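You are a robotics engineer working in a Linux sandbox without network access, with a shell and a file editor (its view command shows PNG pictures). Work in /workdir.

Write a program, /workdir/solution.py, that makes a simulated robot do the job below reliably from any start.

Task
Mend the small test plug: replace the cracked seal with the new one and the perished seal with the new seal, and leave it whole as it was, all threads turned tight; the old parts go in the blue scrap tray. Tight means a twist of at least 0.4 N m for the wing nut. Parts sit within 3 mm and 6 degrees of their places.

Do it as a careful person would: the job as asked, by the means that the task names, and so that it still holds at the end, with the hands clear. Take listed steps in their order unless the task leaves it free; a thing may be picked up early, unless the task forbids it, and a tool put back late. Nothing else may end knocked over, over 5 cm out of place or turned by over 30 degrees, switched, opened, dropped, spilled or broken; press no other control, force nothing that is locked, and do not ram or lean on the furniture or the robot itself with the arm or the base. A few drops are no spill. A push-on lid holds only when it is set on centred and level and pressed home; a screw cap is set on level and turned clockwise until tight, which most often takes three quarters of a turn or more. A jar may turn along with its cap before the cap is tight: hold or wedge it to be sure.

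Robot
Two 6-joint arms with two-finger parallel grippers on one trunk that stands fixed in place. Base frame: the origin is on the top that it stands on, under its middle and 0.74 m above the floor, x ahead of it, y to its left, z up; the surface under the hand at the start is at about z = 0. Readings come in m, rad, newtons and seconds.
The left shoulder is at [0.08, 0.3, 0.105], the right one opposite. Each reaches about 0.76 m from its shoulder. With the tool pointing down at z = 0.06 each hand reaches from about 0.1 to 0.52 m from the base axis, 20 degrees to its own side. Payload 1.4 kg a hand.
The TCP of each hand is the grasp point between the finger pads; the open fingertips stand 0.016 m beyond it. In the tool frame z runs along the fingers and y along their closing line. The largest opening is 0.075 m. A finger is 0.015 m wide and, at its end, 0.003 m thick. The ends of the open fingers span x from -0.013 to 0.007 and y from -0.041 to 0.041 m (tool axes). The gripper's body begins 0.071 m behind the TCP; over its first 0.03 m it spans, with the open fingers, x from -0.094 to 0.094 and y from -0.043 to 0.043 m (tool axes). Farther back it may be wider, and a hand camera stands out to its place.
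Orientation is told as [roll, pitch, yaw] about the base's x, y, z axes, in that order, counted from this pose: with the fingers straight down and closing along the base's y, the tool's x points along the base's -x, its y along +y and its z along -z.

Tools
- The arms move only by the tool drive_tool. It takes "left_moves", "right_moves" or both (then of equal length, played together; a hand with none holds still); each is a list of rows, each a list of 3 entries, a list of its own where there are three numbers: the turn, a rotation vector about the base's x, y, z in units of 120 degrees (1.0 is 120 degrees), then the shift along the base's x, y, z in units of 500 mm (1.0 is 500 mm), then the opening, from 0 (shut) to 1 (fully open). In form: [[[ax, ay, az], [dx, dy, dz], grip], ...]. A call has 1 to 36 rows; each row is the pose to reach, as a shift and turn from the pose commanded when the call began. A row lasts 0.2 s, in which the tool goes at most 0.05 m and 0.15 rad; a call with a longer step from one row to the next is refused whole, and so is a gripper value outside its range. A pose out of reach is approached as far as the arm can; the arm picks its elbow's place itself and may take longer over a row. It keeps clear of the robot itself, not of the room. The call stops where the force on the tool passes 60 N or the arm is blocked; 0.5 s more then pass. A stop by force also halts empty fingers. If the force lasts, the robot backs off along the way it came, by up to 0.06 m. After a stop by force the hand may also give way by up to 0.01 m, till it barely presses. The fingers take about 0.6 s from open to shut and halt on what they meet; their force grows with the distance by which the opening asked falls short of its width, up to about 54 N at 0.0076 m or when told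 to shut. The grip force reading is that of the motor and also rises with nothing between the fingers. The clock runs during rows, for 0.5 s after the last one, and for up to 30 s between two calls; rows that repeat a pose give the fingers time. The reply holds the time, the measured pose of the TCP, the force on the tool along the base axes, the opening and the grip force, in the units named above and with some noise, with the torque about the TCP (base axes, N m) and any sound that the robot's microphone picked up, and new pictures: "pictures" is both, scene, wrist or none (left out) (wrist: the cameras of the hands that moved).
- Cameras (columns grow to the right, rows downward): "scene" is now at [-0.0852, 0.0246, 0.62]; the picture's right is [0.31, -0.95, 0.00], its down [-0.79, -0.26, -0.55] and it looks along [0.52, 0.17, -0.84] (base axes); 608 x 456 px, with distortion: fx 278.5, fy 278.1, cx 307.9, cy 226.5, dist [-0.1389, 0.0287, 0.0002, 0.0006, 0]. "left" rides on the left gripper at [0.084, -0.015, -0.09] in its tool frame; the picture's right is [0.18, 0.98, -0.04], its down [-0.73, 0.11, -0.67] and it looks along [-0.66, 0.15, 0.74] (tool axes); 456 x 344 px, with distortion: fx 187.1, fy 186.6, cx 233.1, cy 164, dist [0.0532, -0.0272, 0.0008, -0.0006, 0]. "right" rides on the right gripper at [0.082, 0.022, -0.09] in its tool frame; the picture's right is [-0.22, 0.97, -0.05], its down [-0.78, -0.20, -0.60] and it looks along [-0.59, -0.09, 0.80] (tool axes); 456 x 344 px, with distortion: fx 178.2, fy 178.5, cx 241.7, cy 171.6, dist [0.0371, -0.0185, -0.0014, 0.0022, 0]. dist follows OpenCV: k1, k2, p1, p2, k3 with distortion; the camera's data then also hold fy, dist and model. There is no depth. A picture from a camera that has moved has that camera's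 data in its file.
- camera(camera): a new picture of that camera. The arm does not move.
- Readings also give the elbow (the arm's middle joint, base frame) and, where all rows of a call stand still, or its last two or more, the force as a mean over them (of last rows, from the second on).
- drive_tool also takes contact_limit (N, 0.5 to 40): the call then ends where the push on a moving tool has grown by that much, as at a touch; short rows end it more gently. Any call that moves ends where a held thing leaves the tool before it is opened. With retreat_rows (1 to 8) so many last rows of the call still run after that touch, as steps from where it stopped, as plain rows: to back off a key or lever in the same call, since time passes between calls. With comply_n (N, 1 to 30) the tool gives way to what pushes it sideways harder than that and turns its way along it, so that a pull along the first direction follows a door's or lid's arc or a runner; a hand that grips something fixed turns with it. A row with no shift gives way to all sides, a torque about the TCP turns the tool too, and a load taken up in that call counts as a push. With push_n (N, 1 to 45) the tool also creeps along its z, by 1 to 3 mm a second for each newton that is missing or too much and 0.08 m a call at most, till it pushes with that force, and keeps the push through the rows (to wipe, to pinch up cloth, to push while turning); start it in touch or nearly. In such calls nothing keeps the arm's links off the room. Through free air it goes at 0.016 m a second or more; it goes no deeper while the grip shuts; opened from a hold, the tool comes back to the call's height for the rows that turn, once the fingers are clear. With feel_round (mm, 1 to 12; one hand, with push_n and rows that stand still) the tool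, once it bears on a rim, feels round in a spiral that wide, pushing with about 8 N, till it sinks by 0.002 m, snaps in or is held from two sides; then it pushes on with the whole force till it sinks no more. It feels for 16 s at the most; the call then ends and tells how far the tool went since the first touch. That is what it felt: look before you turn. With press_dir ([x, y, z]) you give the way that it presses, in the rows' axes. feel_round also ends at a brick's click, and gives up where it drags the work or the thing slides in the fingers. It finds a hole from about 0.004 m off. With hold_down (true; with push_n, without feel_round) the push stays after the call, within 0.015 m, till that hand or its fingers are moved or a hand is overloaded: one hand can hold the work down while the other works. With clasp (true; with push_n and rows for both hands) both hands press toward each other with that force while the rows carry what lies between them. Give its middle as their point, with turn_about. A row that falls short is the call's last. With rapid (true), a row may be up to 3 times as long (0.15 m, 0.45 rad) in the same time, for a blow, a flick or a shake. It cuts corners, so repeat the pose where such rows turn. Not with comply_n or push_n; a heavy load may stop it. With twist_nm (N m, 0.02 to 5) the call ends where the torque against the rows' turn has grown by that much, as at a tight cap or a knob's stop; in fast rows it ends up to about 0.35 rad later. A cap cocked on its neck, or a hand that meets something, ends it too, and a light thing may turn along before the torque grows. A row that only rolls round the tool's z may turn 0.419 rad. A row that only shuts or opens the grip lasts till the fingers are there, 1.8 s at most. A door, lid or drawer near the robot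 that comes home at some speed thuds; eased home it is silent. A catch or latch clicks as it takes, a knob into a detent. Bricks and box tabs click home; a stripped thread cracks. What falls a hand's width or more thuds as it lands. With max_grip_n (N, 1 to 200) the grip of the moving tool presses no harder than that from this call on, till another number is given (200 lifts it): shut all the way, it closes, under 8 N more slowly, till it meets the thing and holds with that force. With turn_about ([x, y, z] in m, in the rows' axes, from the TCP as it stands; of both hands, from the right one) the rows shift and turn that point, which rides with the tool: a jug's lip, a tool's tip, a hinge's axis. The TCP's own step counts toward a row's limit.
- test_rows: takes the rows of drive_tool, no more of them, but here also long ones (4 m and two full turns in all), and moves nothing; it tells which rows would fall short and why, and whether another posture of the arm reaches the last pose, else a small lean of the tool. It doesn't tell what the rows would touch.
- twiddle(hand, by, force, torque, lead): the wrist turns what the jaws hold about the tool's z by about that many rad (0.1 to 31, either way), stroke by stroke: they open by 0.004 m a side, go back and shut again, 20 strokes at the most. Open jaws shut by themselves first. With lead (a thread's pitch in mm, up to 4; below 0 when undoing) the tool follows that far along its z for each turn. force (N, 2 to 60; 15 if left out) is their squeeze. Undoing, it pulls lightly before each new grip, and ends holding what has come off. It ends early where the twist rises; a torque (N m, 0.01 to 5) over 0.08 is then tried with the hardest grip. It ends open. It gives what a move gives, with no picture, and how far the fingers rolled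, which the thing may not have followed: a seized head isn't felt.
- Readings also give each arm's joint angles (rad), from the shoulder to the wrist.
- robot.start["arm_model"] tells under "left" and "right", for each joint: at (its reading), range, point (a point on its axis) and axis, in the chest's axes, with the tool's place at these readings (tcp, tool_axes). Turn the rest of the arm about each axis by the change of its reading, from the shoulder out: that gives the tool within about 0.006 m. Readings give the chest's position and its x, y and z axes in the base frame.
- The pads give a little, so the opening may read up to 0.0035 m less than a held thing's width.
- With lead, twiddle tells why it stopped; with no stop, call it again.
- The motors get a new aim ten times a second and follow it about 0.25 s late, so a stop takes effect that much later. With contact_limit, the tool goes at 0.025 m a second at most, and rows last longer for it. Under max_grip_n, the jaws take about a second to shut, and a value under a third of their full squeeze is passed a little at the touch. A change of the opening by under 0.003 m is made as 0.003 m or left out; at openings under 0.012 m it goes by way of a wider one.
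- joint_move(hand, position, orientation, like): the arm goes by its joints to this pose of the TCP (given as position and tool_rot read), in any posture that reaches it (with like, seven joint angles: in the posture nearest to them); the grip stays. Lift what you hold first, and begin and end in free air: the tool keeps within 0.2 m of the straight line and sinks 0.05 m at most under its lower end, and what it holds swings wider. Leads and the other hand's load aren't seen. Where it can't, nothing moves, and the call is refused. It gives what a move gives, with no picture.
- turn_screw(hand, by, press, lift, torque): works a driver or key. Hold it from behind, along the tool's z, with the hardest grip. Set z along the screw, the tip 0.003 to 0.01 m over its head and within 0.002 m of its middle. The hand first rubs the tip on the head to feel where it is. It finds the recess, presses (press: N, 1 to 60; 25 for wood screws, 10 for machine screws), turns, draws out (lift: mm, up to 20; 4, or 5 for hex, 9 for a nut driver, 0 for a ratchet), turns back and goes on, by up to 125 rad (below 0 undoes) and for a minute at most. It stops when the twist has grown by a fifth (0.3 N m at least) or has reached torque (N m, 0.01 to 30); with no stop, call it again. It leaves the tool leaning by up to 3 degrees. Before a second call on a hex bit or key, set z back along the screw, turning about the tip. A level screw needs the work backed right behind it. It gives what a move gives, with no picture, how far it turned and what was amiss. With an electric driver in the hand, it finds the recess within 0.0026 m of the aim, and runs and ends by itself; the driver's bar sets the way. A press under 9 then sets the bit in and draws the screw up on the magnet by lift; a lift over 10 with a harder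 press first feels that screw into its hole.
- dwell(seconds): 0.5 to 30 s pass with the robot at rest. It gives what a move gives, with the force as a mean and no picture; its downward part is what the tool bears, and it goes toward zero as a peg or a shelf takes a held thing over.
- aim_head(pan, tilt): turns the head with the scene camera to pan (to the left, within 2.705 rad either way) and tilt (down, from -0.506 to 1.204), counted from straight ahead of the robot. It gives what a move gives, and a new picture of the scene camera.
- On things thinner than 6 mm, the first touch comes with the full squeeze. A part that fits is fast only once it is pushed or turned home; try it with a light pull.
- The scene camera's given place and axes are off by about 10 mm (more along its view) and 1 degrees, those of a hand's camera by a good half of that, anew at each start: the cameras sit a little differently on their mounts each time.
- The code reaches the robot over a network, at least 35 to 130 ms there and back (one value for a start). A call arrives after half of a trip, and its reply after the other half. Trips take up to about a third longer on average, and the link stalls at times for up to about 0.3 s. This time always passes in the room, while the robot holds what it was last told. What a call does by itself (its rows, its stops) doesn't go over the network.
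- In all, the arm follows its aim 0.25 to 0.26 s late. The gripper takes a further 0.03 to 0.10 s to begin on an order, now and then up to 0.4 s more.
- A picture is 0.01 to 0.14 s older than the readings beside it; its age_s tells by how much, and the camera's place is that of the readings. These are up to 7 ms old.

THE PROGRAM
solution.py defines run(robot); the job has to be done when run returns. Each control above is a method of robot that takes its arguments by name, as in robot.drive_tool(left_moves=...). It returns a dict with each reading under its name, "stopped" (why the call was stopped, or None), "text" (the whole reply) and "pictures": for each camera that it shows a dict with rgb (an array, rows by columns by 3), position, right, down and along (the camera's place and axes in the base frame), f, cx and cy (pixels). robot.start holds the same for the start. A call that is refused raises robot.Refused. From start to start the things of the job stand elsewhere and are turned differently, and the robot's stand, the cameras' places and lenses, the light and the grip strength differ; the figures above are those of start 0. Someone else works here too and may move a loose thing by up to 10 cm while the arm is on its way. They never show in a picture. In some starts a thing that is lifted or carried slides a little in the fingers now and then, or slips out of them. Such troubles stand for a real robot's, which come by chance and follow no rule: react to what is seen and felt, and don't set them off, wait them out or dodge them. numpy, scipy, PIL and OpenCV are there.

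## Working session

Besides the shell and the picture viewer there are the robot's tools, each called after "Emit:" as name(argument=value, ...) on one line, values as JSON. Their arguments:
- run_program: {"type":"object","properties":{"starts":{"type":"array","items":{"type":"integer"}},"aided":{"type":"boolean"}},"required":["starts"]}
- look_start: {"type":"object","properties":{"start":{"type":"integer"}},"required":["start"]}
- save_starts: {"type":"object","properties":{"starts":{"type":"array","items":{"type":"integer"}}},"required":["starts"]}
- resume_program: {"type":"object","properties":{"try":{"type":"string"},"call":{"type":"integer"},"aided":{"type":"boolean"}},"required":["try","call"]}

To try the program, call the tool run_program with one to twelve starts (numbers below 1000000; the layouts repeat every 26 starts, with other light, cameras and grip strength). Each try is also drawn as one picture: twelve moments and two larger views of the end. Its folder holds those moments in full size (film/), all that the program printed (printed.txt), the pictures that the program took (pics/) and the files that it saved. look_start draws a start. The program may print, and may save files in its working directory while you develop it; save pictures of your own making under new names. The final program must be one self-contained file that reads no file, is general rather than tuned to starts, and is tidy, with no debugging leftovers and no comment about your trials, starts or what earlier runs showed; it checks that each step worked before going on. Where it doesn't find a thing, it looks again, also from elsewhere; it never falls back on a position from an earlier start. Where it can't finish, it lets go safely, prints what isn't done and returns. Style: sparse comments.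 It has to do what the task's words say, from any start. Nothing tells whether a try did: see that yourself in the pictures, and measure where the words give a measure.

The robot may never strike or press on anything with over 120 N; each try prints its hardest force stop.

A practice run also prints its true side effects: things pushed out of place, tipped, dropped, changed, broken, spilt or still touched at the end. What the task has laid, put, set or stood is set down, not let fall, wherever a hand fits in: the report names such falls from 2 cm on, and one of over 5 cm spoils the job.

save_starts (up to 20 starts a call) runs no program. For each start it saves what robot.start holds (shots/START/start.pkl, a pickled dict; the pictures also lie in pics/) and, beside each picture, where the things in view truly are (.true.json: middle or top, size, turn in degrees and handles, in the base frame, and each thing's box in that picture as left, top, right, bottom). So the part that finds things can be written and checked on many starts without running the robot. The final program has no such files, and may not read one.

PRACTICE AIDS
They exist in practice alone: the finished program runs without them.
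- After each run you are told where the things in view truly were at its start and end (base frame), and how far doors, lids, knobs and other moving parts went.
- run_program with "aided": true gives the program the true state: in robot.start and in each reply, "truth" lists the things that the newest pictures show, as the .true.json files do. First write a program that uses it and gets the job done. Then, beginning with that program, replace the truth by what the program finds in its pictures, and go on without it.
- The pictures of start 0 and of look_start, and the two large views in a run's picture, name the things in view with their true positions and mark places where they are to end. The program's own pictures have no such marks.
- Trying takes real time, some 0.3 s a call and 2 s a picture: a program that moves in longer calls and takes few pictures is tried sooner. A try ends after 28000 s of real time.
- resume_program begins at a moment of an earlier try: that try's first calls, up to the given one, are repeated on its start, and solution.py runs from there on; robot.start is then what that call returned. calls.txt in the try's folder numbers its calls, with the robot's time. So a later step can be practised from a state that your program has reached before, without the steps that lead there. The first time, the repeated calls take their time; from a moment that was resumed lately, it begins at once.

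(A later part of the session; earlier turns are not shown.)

```bash
cd /workdir && cat src/job.py
```

```text
from hands import *


PITCH = 0.002
LOOSE = 0.1125          # a nut whose foot is higher than this may be off its thread
TIGHT = 0.7             # N m
PRESS = 0.006           # aiming this much too low keeps a loose nut down on the stem


class Repair(Hands):
    def __init__(self, robot):
        super().__init__(robot)
        self.main = self.nut = self.tilt = self.rolls = self.thread_end = None

    def on_axis(self, z):
        return np.r_[self.bench.plug[:2], z]

    @property
    def azimuth(self):
        return self.main.azimuth(self.bench.plug)

    @property
    def roll(self):
        return wrap(heading(self.main.pose) - self.azimuth)

    # Taking stock

    def find_plug(self):
        for arm in self.arms:
            if norm(arm.pose.p - self.home(arm).p) > 0.07:
                above = arm.polar(max(arm.radius(arm.pose.p) - 0.04, 0.2), self.homes[arm], 0.18)
                arm.move(arm.leaned(grasp(above, self.homes[arm], 0.0)), 0.03)
                arm.move(self.home(arm), 0.03)
        for pan in (0.1, 0.5, -0.3, 0.9, -0.7):
            view = self.scene(pan)
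            self.bench.plug = spot_plug(view)
            if self.bench.plug is not None:
                self.bench.note_tray(view)
                self.bench.note_wood(view)
                self.bench.note_tall(view)
                return view
        raise Trouble("the test plug can't be found")

    def measure_stem(self, views):
        rough = self.bench.plug
        places = [min(found, key=lambda p: norm(p - rough)) for found in (red_things(v, STEM) for v in views) if found]
        if len(places) < 3:
            return None
        guess = Pose(p=np.r_[np.median(places, 0)[:2], 0.105])
        nut, fit = fit_nut(views, guess, 1.0, [0.008, 0.008, 0.005, 0, 0, 0.1], HALF_TURN)
        best = None, 3.0
        for z in np.arange(0.9, 1.11, 0.04) * STEM:
            bores = [find_bore(view, np.r_[nut.p[:2], z], 0.005)[0] for view in views]
            top, misses = meet([(view.pose.p, bore - view.pose.p) for view, bore in zip(views, bores)])
            agreement = (1 / (1 + (misses / 0.0007) ** 2)).sum() * (norm((top - nut.p)[:2]) < 0.004)
            if fit > 0.1 and agreement > best[1]:
                best = top, agreement
        dbg("stem", best, nut.p * 1e3, fit)
        return best[0]

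    def take_stock(self):
        overview, bench = self.find_plug(), self.bench
        self.arm = self.main = min(self.arms, key=lambda arm: arm.radius(bench.plug))
        top = self.measure_stem(self.survey(bench.plug))
        if top is None:
            top = self.measure_stem(self.survey(bench.plug))
        if top is None:
            raise Trouble("the plug's stem can't be made out")
        self.scene_shift = top - overview.on_level(overview.pixels(bench.plug), top[2])
        overview.pose.p += self.scene_shift
        self.bench = bench = Bench()
        bench.plug, self.scale = top, top[2] / STEM
        bench.note_tray(*self.main.survey.views[::-1], overview)
        for view in self.main.survey.views:
            bench.note_wood(view)
        bench.note_tall(overview)

        stack = (("cracked seal", "old seal", 0.06), ("yellow spacer", "spacer", 0.0724),
                 ("perished seal", "old seal", 0.0824), ("pressure plate", "plate", 0.0949),
                 ("wing nut", "nut", 0.1049))
        self.parts = [Part(*row, self.scale) for row in stack]
        self.nut = self.parts[-1]
        for name, seat in (("lower new seal", 0.06), ("upper new seal", 0.0824)):
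            part = Part(name, "new seal", seat, self.scale, fitted=False)
            for view in [overview] + self.main.survey.views[-6:]:
                pose, doubt = self.sight(view, part, 0.5)
                if doubt < 0.12:
                    part.pose = pose
                    break
            else:
                self.search(part)
            self.parts.append(part)
        if bench.tray is None:
            self.find_tray()

        self.use(self.main)
        above = self.on_axis(top[2] + 0.019)
        self.tilt = next((tilt for tilt in np.arange(0, 0.6, 0.04)
                          if self.main.beyond(grasp(above, self.azimuth, tilt)) <= 0), None)
        if self.tilt is None:
            raise Trouble("the plug is out of reach")
        self.rolls = [next(roll for roll in side * np.arange(2.1, -1, -0.05) if self.can_roll(roll + side * 0.04))
                      for side in (-1, 1)]
        dbg("stock", self.main.name, self.scale, self.tilt, self.rolls, bench.tray.p * 1e3)

    def can_roll(self, roll):
        return all(self.main.leaned(grasp(self.on_axis(z), self.azimuth + roll, tilt), most)
                   for z in (self.nut.seat, self.bench.plug[2]) for tilt, most in ((0.0, 0.4), (self.tilt, 0.85)))

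    def find_tray(self):
        if not any(self.bench.note_tray(view) for view in self.outlooks(self.bench.tray and self.bench.tray.p)):
            raise Trouble("the scrap tray can't be found")

    def follow_stem(self, view):
        """The plug has play in its socket, so its stem is sighted afresh."""
        top, contrast = find_bore(view, self.bench.plug, 0.004)
        dbg("   bore", (top - self.bench.plug) * 1e3, contrast)
        if contrast > 0.2 and norm(top - self.bench.plug) < 0.0035:
            self.bench.plug = self.bench.plug + 0.6 * (top - self.bench.plug)
        return contrast > 0.12

    def fit_on_stem(self, view, part, above=(), covered=False):
        """Fits a ring at its seat, one place lower in the stack, and at some heights above."""
        shaft = cylinder(0.0085 * self.scale, part.seat + part.height + 0.004, self.bench.plug[2])
        rings = Rings(view, covered | view.outline(self.on_axis(0.0) + shaft))
        return [rings.fit(Pose(p=self.on_axis(z)), part, [0.0006, 0.0006, 0, 0, 0, 0])
                for z in (part.seat, part.seat - 0.0112 * self.scale, *above)]

    def seal_came_along(self, view):
        ring = self.held
        covered = view.outline((view.tool @ self.looked_in_hand)(cylinder(ring.radius + 0.002, -0.002, ring.height)))
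        (_, there), (_, gone) = self.fit_on_stem(view, self.parts[self.parts.index(ring) - 1], covered=covered)
        dbg("   along", there, gone)
        return gone > there + 0.015

    def ring_on_stem(self, part):
        """Looks for a ring on top of the stack, at its seat or above; its pose, or None."""
        self.use(self.main)
        top = self.bench.plug[2]
        self.main.grip(SPAN)
        view = self.look_from(self.on_axis(top + 0.018), 0.0, self.tilt)
        sighted = self.follow_stem(view)
        fits = self.fit_on_stem(view, part, np.arange(part.seat + 0.005, top, 0.004))
        scores = [score - 30 * max(norm((pose.p - self.bench.plug)[:2]) - 0.002, 0) for pose, score in fits]
        scores[0] += 0.02
        best = int(np.argmax(scores))
        dbg("   on stem", part.name, np.array(scores[:4]), best, (fits[best][0].p - self.bench.plug)[:2] * 1e3)
        if scores[best] < 0.35 and not sighted:
            raise Trouble("the plug no longer stands in its socket")
        return fits[best][0] if best != 1 and scores[best] > 0.4 else None

    # The nut

    def nut_grip(self, z, roll):
        pose = self.main.leaned(grasp(self.on_axis(z + 0.0035 + tip_depth(self.tilt)), self.azimuth + roll, self.tilt))
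        if pose is None:
            raise Slipped("the nut is out of reach")
        return pose

    def see_nut(self, z):
        """Corrects the reckoned height of the nut; also gives the roll of the hand that matches its wings."""
        view = self.main.look()
        pose, fit = fit_nut([view], Pose(p=self.on_axis(z)), self.scale, [0, 0, 0.003, 0, 0, 0.1], HALF_TURN)
        pose, fit = fit_nut([view], pose, self.scale, [0.0005, 0.0005, 0, 0, 0, 0.03])
        dbg("   nut", (pose.p - self.on_axis(self.nut.seat)) * 1e3, wrap(logr(pose.R)[2] - self.azimuth, np.pi) * 57.3, fit, truth("wing nut"))
        if fit < 0.1:
            raise Slipped("the wing nut isn't on the stem")
        z = np.clip(z, pose.p[2], pose.p[2] + 0.003)
        return np.clip(z, self.nut.seat, self.bench.plug[2] - 0.002), wrap(logr(pose.R)[2] - self.azimuth, np.pi)

    def reach_round_nut(self):
        """Brings the open fingers down beside the nut, where they can pass round its wings."""
        self.use(self.main)
        self.main.grip(SPAN)
        self.plug_top = self.bench.plug[2] + self.nut.height - 0.004
        self.travel(grasp(self.on_axis(self.plug_top + 0.012), self.azimuth, self.tilt))
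        self.main.move(self.nut_grip(self.plug_top - 0.003, 0.0), within=0.0015)
        z, _ = self.see_nut(self.nut.seat)
        self.main.move(self.nut_grip(z, 0.0), 0.008, within=0.001)
        return self.see_nut(z)

    def nut_on_stem(self):
        try:
            self.reach_round_nut()
            self.nut.fitted = True
        except Slipped:
            self.nut.fitted = False
        self.leave_plug()
        return self.nut.fitted

    def sweep(self, z, roll, lead=0.0, step=0.13, **options):
        """Rolls the hand round the stem."""
        start = self.roll
        turns = np.linspace(0, roll - start, int(abs(roll - start) / step) + 2)[1:]
        poses = [self.nut_grip(z + lead * turn / (2 * np.pi), start + turn) for turn in turns]
        return self.main.follow(poses, **options)

    def take_hub(self, z, wings, way, force):
        """Grips the nut's hub with as much of the wrist's travel left as can be, for a turn that way."""
        low, high = self.rolls
        roll = low - 0.2 + (wings - low + 0.2) % np.pi if way > 0 else high + 0.2 - (high + 0.2 - wings) % np.pi
        roll = np.clip(roll, low, high)
        if self.sweep(z, roll):
            raise Slipped("the hand can't pass round the nut")
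        self.main.move(self.nut_grip(z, roll), within=0.001)
        self.main.grip(self.nut.grip, force)
        if abs(self.main.gap - 2 * self.nut.radius) > 0.004:
            raise Slipped("the fingers missed the nut's hub")
        return roll

    def release_nut(self, z):
        self.main.grip(SPAN)
        self.main.move(self.nut_grip(z, self.roll), within=0.0015)
        return self.see_nut(z)

    def press(self, z):
        return PRESS if z > (LOOSE - 0.001) * self.scale else 0.001

    def on_thread(self, z):
        """Pulls lightly at the gripped nut, and lowers it again if it stays down or the plug comes along."""
        arm = self.main
        before = arm.look(free=False)
        lift = 0.015 - arm.move(arm.leaned(raised(arm.pose, 0.015)), 0.004)[2]
        dbg("   lifted", z * 1e3, lift * 1e3, truth("wing nut"), truth("test plug body"))
        stack = self.on_axis(0.0) + cylinder(0.027, 0.065, 0.105) * self.scale
        if lift > 0.005 and left_behind(before, arm.look(free=False), stack):
            return False
        arm.move(self.nut_grip(z - PRESS, self.roll), 0.004)
        return True

    def unscrew(self):
        """Runs the nut off its thread and keeps hold of it."""
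        arm, lead, top = self.main, PITCH * self.scale, self.bench.plug[2]
        z, wings = self.reach_round_nut()
        reckoned, stiff = z, True
        for _ in range(30):
            start = self.take_hub(z, wings, 1, 200.0 if stiff or z < self.nut.seat + 0.001 else 22.0)
            stiff = self.sweep(z - self.press(z), np.pi / 2, lead)
            rise = lead * (self.roll - start) / (2 * np.pi)
            z, reckoned = min(z + rise, top - 0.002), reckoned + rise
            dbg("   run", z * 1e3, reckoned * 1e3, truth("wing nut"))
            in_hand = arm.pose.inv() @ Pose(rz(heading(arm.pose) + wings - start), self.on_axis(z))
            if not stiff and max(z, reckoned) > LOOSE * self.scale and not self.on_thread(z):
                self.thread_end = z
                self.close_on(self.nut, arm.pose @ in_hand)
                return
            z, wings = self.release_nut(z)
        raise Trouble("the wing nut doesn't come off")

    def screw_down(self):
        """Runs the nut down until it bears, then twists it tight; tells whether it is."""
        lead = PITCH * self.scale
        arm = self.main  # dbg
        z, wings = self.reach_round_nut()
        bears, heights = False, []
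        for _ in range(30):
            start = self.take_hub(z, wings, -1, 200.0 if bears else 22.0)
            if bears:
                tight = self.sweep(z - 0.001, max(start - 0.85, self.rolls[0]), step=0.025, twist_nm=TIGHT)
                dbg("   tighten", start, wrap(heading(arm.pose) - self.azimuth), tight, arm.read("torque"))
                before, (z, wings) = wings, self.release_nut(z)
                if tight and "torque" in tight and abs(wrap(wings - before, np.pi)) < 0.06:
                    return True
                bears = bool(tight)
                continue
            stop = self.sweep(z - self.press(z), -np.pi / 2, lead, twist_nm=0.25)
            dbg("   run", start, wrap(heading(arm.pose) - self.azimuth), stop, arm.read("torque"))
            z, wings = self.release_nut(max(z - 0.5 * lead, self.nut.seat))
            bears = bool(stop) and z < self.nut.seat + 0.003
            heights.append(z)
            if len(heights) > 5 and z > max(heights[-6] - 0.002, self.nut.seat + 0.003):
                break
        return False

    # Taking apart and putting together

    def lift_off(self, part, tilt=0.0):
        """Draws the topmost part off the stem."""
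        arm, top = self.main, self.bench.plug[2]
        if part is self.nut:
            self.unscrew()
        else:
            self.loosen_ring(part, max(tilt, self.tilt))
        roll = heading(arm.pose @ self.in_hand) - self.azimuth
        arm.move(arm.leaned(self.holding_at(self.on_axis(top + 0.009), roll)), 0.006, within=0.0015)
        view = arm.look()
        self.check_held(view)
        if part.kind in ("spacer", "plate") and part.bite < 0.005 and self.seal_came_along(view):
            part.bite += 0.0012
            arm.move(self.holding_at(self.on_axis(part.seat), roll), 0.006, within=0.0015)
            self.let_go(None)
            raise Slipped(f"a seal came up with the {part.name}")
        part.fitted, self.plug_top = False, top

    def loosen_ring(self, part, tilt):
        """Grips a ring and makes sure that the plug stays in its socket as the ring rises."""
        arm = self.main
        pose = self.ring_on_stem(part) or Pose(p=self.on_axis(part.seat))
        grip = grasp(pose.p + UP * (part.bite + tip_depth(tilt)), self.azimuth, tilt)
        if tilt > self.tilt:
            arm.move(raised(grip, 0.03))
        arm.move(grip, within=0.0008)
        self.close_on(part, pose)
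        lift = 0.011 - arm.move(raised(grip, 0.011), 0.003)[2]
        view = arm.look(free=False)
        stayed, risen = (find_bore(view, self.bench.plug + UP * rise, 0.002)[1] for rise in (0.0, lift))
        dbg("   follows", part.name, lift * 1e3, stayed, risen)
        if lift < 0.003 or risen > stayed + 0.08:
            arm.move(raised(grip, -PRESS), 0.003)
            self.let_go(None)
            raise Slipped(f"the {part.name} sticks to the plug")

    def lay_aside(self, part):
        if part.fitted:
            self.lift_off(part)
            self.set_down(self.main)
        return True

    def scrap(self, part):
        bench = self.bench
        arm = min(self.arms, key=lambda arm: max(arm.radius(bench.tray.p), 0.4) - 0.03 * (arm is self.main))
        tilt = float(np.clip(3 * (arm.radius(bench.tray.p) - 0.45), 0, 0.42))
        if part in self.scrapped() and (part.laid or part.blocked or self.plan_grip(arm, part, self.TILTS)[0] > 2):
            return True
        if part.fitted:
            self.lift_off(part, tilt * (arm is self.main))
        else:
            self.pick_up(part, arm, [tilt])
        if self.arm is not arm:
            self.set_down(arm)
            return False
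        for _ in range(4):
            self.look_into_tray()
            place = self.place_in_tray()
            if place is None:
                continue
            self.travel(raised(self.laying_at(*place), 0.045))
            view = self.look()
            over_tray = sample(wood_mask(view), view.pixels(place[0] + circle(0.036, 0.02))).mean() < 0.15
            if over_tray and self.lower(*place):
                if part not in self.look_into_tray():
                    raise Slipped(f"the {part.name} isn't seen in the tray")
                return True
        self.set_down(self.main)
        return False

    def scrapped(self):
        return [part for part in self.parts if part.kind == "old seal" and not part.fitted
                and part is not self.held and self.bench.from_tray(part.pose.p) < 0]

    def look_into_tray(self):
        """Sights the tray afresh; returns the old seals that are seen in it."""
        arm, bench = self.arm, self.bench
        scrapped = self.scrapped()
        for _ in range(3):
            before = bench.tray.p
            view = self.look_from(arm.polar(np.clip(arm.radius(before) - 0.04, 0.2, 0.5), arm.azimuth(before), 0.15))
            if not bench.note_tray(view):
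                self.find_tray()
                self.use(arm)
            if norm(bench.tray.p - before) < 0.03:
                break
            for part in scrapped:
                part.pose = Pose(p=part.pose.p + bench.tray.p - before)
        rings = seals_in_tray(view, bench.tray, bench.tray_size, self.parts[0])
        dbg("   in tray", bench.tray.p * 1e3, bench.tray_size * 1e3, [p.p * 1e3 for p in rings], truth("blue scrap tray"))
        if rings and len(scrapped) == 2 and norm((scrapped[0].pose.p - scrapped[1].pose.p)[:2]) < 0.01:
            return scrapped     # the upper one of a pile hides the other
        seen = []
        while rings and len(seen) < len(scrapped):
            part, pose = min(((part, pose) for part in scrapped if part not in seen for pose in rings),
                             key=lambda pair: norm(pair[0].pose.p - pair[1].p))
            part.pose = pose
            rings.remove(pose)
            seen.append(part)
        return seen

    def place_in_tray(self):
        """A free place in the tray and a roll of the hand that keeps the fingers off its walls."""
        arm, bench = self.arm, self.bench
        spots = bench.tray(box(np.linspace(-0.044, 0.044, 9), np.linspace(-0.02, 0.02, 5), (TRAY_FLOOR + 0.0015,)))
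        piles = [part.pose.p + UP * (part.height + 0.002) for part in self.scrapped()]
        options = []
        for foot in list(spots) + piles:
            for roll in (0.0, 0.7, -0.7, 1.4, -1.4):
                pose = self.laying_at(foot, roll)
                if pose is None:
                    continue
                under = next((part for part in self.scrapped() if foot[2] > part.height), None)
                hard = self.clearance([pose, raised(pose, 0.02)], 2 * self.held.radius + 0.01, under)[0].min()
                lean = np.arccos(min((pose @ self.in_hand).R[2, 2], 1.0))
                cost = 0.1 * abs(roll) + 100 * max(0.012 - hard, 0) + 3 * (hard < -0.002) + 2 * lean + 150 * foot[2]
                cost += 10 * max(0.2 - arm.radius(foot), 0) + 30 * max(0.032 - abs(bench.tray.inv()(foot)[0]), 0)
                options.append((cost, foot, roll, pose))
        for cost, foot, roll, pose in sorted(options, key=lambda option: option[0])[:60]:
            if arm.admits(pose):
                dbg("   tray", bench.tray.inv()(foot) * 1e3, roll, cost, np.arccos(min((pose @ self.in_hand).R[2, 2], 1.0)))
                return foot, roll
        return None

    def hold_on_axis(self, z, offset, pace, within=None):
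        pose = self.main.leaned(self.holding_at(self.on_axis(z) + offset), 0.15)
        if pose is None:
            raise Slipped(f"the {self.held.name} hangs askew")
        return self.main.move(pose, pace, within)

    def slip_over_stem(self, z):
        """Lowers the held part over the stem's end, feeling for it; returns the hand's offset from the axis."""
        arm, top = self.main, self.bench.plug[2]
        self.travel(self.holding_at(self.on_axis(top + 0.012)))
        view = arm.look()
        self.check_held(view)
        sighted = arm.pose.p - view.tool.p
        for aside in ((0, 0, 0), (0, 1, 0), (0, -1, 0), (1, 0, 0), (-1, 0, 0)):
            offset = sighted + 0.0015 * rz(self.azimuth) @ aside
            self.hold_on_axis(top + 0.003, offset, 0.004, within=0.0006)
            left = self.hold_on_axis(z, offset, 0.003)
            slide = self.check_held()
            dbg("   entered", left * 1e3, slide.p * 1e3, truth(self.held.name), truth("test plug body"))
            if (slide(HOLD) - HOLD)[2] < -0.004 or norm(logr(slide.R)) > 0.2:
                break
            if left[2] > -0.0065:
                return offset
        raise Slipped(f"the {self.held.name} caught on the stem")

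    def put_on(self, part):
        if part.fitted:
            return True
        if not self.held and not self.pick_up(part, self.main, [self.tilt]):
            self.set_down(self.main)
            return False
        top = self.bench.plug[2]
        offset = self.slip_over_stem(max(self.thread_end, top - 0.008) if part is self.nut else top - 0.012)
        if part is not self.nut:
            # A rigid ring stops just short of its seat, where it would drag the seal along.
            self.hold_on_axis(part.seat + (0.0 if part.soft else 0.003), offset, 0.008, within=0.0015)
        elif not self.start_thread():
            self.leave_plug()
            return False
        self.let_go(Pose(p=self.on_axis(0.0)))
        part.fitted = True
        self.leave_plug()
        if part is not self.nut and not self.seat(part):
            raise Slipped(f"the {part.name} isn't on its seat")
        return True

    def centre(self, seal):
        """Lines both seals up with the plug's flange by closing the fingers on them from two sides."""
        arm, level = self.main, self.on_axis(self.parts[0].seat - 0.006 + tip_depth(0.0))
        poses = [arm.leaned(grasp(level, self.azimuth + roll, 0.0)) for roll in np.linspace(0.0, 1.5, 12)]
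        if not self.put_on(seal) or None in poses:
            return seal.fitted
        for way in (poses[:1], poses[1:]):
            arm.grip(SPAN)
            arm.follow(way, pace=0.015)
            arm.move(way[-1], within=0.0008)
            arm.grip(seal.grip, 12.0)
            dbg("   centre", arm.gap * 1e3, arm.read("finger_force"), (arm.pose.p - way[-1].p) * 1e3, truth("new"), truth("test plug body"))
            self.open_from(seal)
            dbg("   centred", (arm.pose.p - way[-1].p) * 1e3, truth("new"), truth("test plug body"))
        self.leave_plug()
        return self.seat(seal)

    def start_thread(self):
        """Presses the held nut on the stem and turns it; tells whether the thread has taken it."""
        z = self.thread_end - PRESS
        self.main.move(self.nut_grip(z, self.roll), 0.004)
        self.sweep(z, max(self.rolls[0], -2.0), twist_nm=0.3)
        if self.on_thread(self.thread_end):
            return True
        self.thread_end -= 0.002
        return False

    def seat(self, part):
        """Tells whether a ring lies on its seat, after pushing down whatever may hang on the stem."""
        arm = self.main
        for push in (True, True, False):
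            pose = self.ring_on_stem(part)
            if pose and pose.p[2] < part.seat + 0.003:
                return True
            if push:
                arm.grip(0.03 * self.scale)
                arm.move(grasp(self.bench.plug + UP * 0.018, self.azimuth, self.tilt), within=0.001)
                level = part.seat + part.height + tip_depth(self.tilt) - 0.004
                arm.follow([grasp(self.on_axis(level), self.azimuth, self.tilt)], pace=0.005, contact_limit=20.0)
                self.leave_plug()
        return False

    def tighten(self, nut):
        if not nut.fitted and not self.put_on(nut):
            return False
        tight = self.screw_down()
        self.leave_plug()
        if not tight:
            self.lay_aside(nut)
        return tight

    def leave_plug(self):
        """Draws the hand straight up if it is round the plug."""
        hold = self.arm.pose(HOLD)
        if norm((hold - self.bench.plug)[:2]) < 0.03:
            if not self.held:
                self.arm.grip(SPAN)
            nut_on = self.nut.fitted and not self.held
            self.plug_top = self.bench.plug[2] + (self.nut.height - 0.004) * nut_on
            self.rise(max(self.plug_top + 0.018 - hold[2], 0.0))

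    def recover(self, part):
        """After a failed step: frees the hand and finds out where the part now is."""
        self.leave_plug()
        if self.held:
            self.check_held()
            part.fitted = False
            self.set_down(self.arm)
            return
        self.rise(max(0.06 - self.arm.pose.p[2], 0.0))
        if part.fitted or not part.laid:
            part.fitted = self.nut_on_stem() if part is self.nut else self.seat(part)
        if not part.fitted:
            self.search(part)

    def insist(self, step, part):
        failure = None
        for _ in range(10):
            try:
                if failure:
                    self.recover(part)
                    failure = None
                if step(part):
                    return
            except Slipped as error:
                dbg("SLIPPED", error, truth(part.name))
                failure = error
        raise Trouble(str(failure or f"the {part.name} won't go where it belongs"))

    def steps(self):
        cracked, spacer, perished, plate, nut, lower, upper = self.parts
        return [(self.lay_aside, nut), (self.lay_aside, plate), (self.scrap, perished), (self.lay_aside, spacer),
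                (self.scrap, cracked), (self.put_on, lower), (self.put_on, spacer), (self.put_on, upper),
                (self.centre, upper), (self.put_on, plate), (self.put_on, nut), (self.tighten, nut)]

    def stand_clear(self):
        if self.arm is None:
            return
        try:
            if self.nut:
                self.leave_plug()
            if self.held:
                self.set_down(self.arm)
            self.rest()
        except Trouble as error:
            print(f"The hand could not be drawn back: {error}.")


def run(robot):
    robot = Rec(robot)  # dbg
    repair, left = Repair(robot), None
    robot.job = repair  # dbg
    try:
        repair.take_stock()
        left = repair.steps()
        for step, part in list(left):
            dbg("STEP", step.__name__, part.name)
            try:
                repair.insist(step, part)
                left.remove((step, part))
            except Trouble as error:
                if step != repair.scrap or part.fitted or repair.held:
                    raise
                print(f"Going on, though {error}.")
    except (Trouble, robot.Refused) as error:
        print(f"Stopped: {error}.")
    repair.stand_clear()
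    if left == []:
        print("The plug is mended and tight, and the old seals are in the scrap tray.")
    else:
        undone = [f"{step.__name__.replace('_', ' ')} the {part.name}" for step, part in left or []]
        print(f"Not done: {', '.join(undone) or 'the whole repair'}.")
```

```bash
cd /workdir && for d in runs/036_*; do echo "$d: $(wc -l < $d/calls.txt) calls; $(tail -1 $d/calls.txt | cut -c1-100); $(cat $d/printed.txt | tr '\n' ' ')"; done; head -5 runs/036_start205/calls.txt | cut -c1-300; grep -il -E "slip|left the|thud|leaves" runs/036_*/calls.txt
```

```text
runs/036_start201: 773 calls; 773 1060.6 s drive_tool; The plug is mended and tight, and the old seals are in the scrap tray. 
runs/036_start202: 924 calls; 924 1152.7 s drive_tool; The plug is mended and tight, and the old seals are in the scrap tray. 
runs/036_start203: 787 calls; 787 1094.0 s drive_tool; The plug is mended and tight, and the old seals are in the scrap tray. 
runs/036_start204: 1002 calls; 1002 1236.7 s drive_tool; The plug is mended and tight, and the old seals are in the scrap tray. 
runs/036_start205: 972 calls; 972 1232.9 s drive_tool; The plug is mended and tight, and the old seals are in the scrap tray. 
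runs/036_start206: 786 calls; 786 1040.1 s drive_tool; The plug is mended and tight, and the old seals are in the scrap tray. 
runs/036_start207: 829 calls; 829 1150.0 s drive_tool; The plug is mended and tight, and the old seals are in the scrap tray. 
runs/036_start208: 782 calls; 782 1039.0 s drive_tool; The plug is mended and tight, and the old seals are in the scrap tray. 
runs/036_start209: 933 calls; 933 1241.3 s drive_tool; The plug is mended and tight, and the old seals are in the scrap tray. 
runs/036_start210: 769 calls; 769 1007.8 s drive_tool; The plug is mended and tight, and the old seals are in the scrap tray. 
runs/036_start211: 936 calls; 936 1235.0 s drive_tool; The plug is mended and tight, and the old seals are in the scrap tray. 
runs/036_start212: 852 calls; 852 1032.2 s drive_tool; The plug is mended and tight, and the old seals are in the scrap tray. 
1 0.1 s camera
2 0.1 s camera
3 1.3 s drive_tool
4 2.7 s drive_tool
5 3.9 s drive_tool
```

View /workdir/runs/036_start205/film.png

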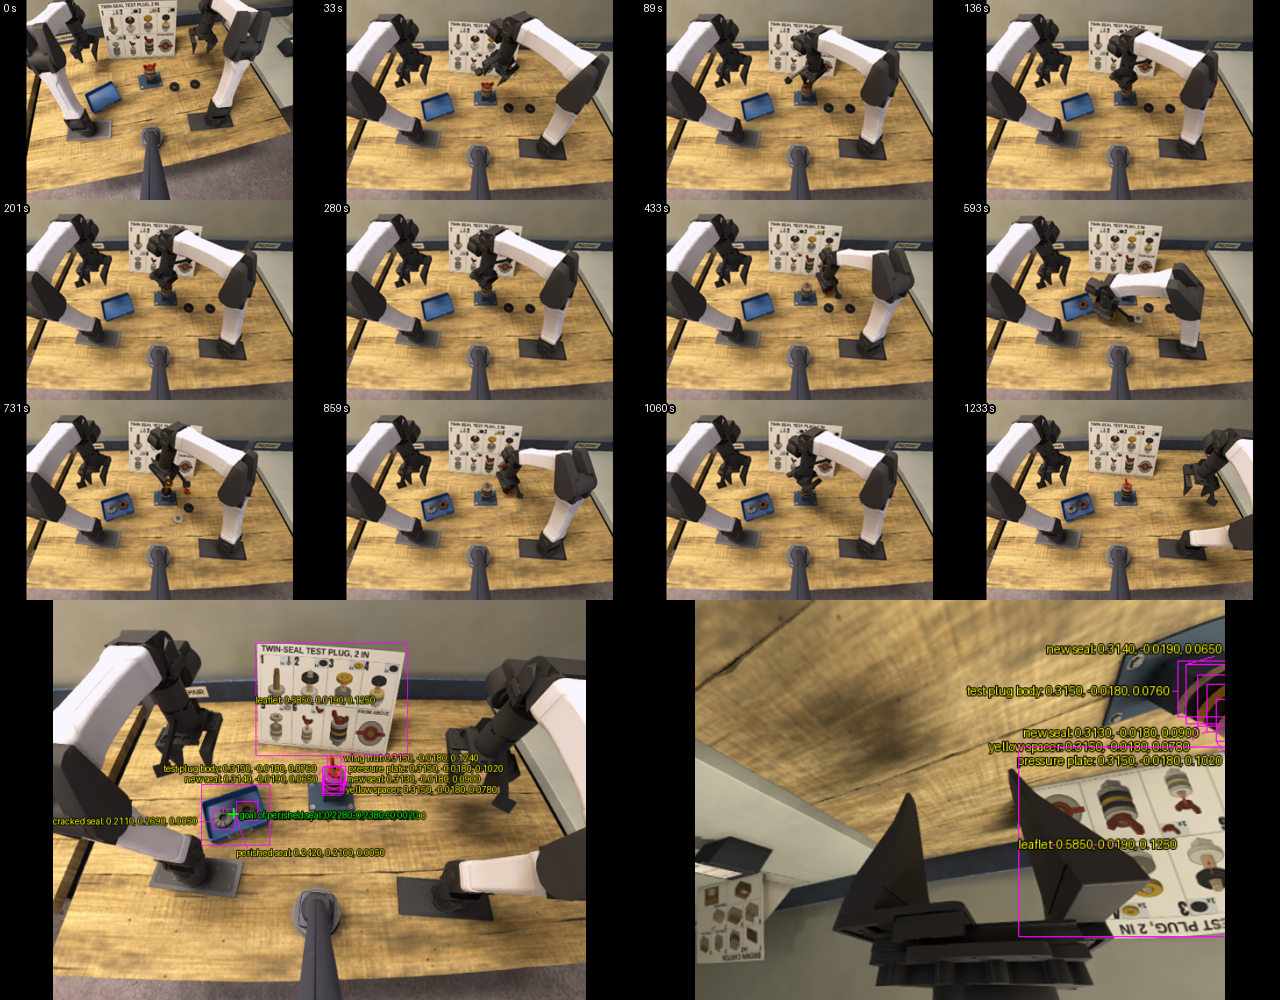

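```bash
cd /workdir && cat tools/off.py; cat tools/tr.sh; python3 tools/off.py runs/029* runs/035* 2>&1 | tail -40
```

```text
import sys,glob; sys.path.insert(0,'/workdir/tools')
from ld import *
for r in sys.argv[1:]:
    L=load('/workdir/'+r)
    D={}
    for n in range(len(L)-150,len(L)):
        t=L[n][2].get('truth') or []
        b=[x['centre'] for x in t if x['name']=='test plug body']
        if not b: continue
        for x in t:
            if x['name'] in('new seal',):
                d=np.array(x['centre'])-b[0]
                D.setdefault((x['name'],d[2]>0),[]).append(d[:2]*1e3)
    print(r,*[f"{k[0]}{int(k[1])} {np.linalg.norm(np.mean(v,0)):.1f}" for k,v in sorted(D.items())])
#!/bin/bash
# usage: tr.sh run [from] [to] [exclude-regex]
awk -v a=${2:-0} -v b=${3:-99999} '$1>=a && $1<=b' /workdir/runs/$1/trace.txt | grep -v -E "${4:-   sight|   nut|   held|   bore|   run|   closed|   over|   down}" | sed 's/; the commanded pose is now the measured one//; s/  */ /g' | cut -c1-${W:-170} | awk '{k=$2 $3 $4; if(k==l){n++; if(n<2)print} else {if(n>=2)print "   (+" n-1 ")"; n=0; print}; l=k}'
Traceback (most recent call last):
  File "/workdir/tools/off.py", line 7, in <module>
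    t=L[n][2].get('truth') or []
      ~^^^
IndexError: list index out of range
```

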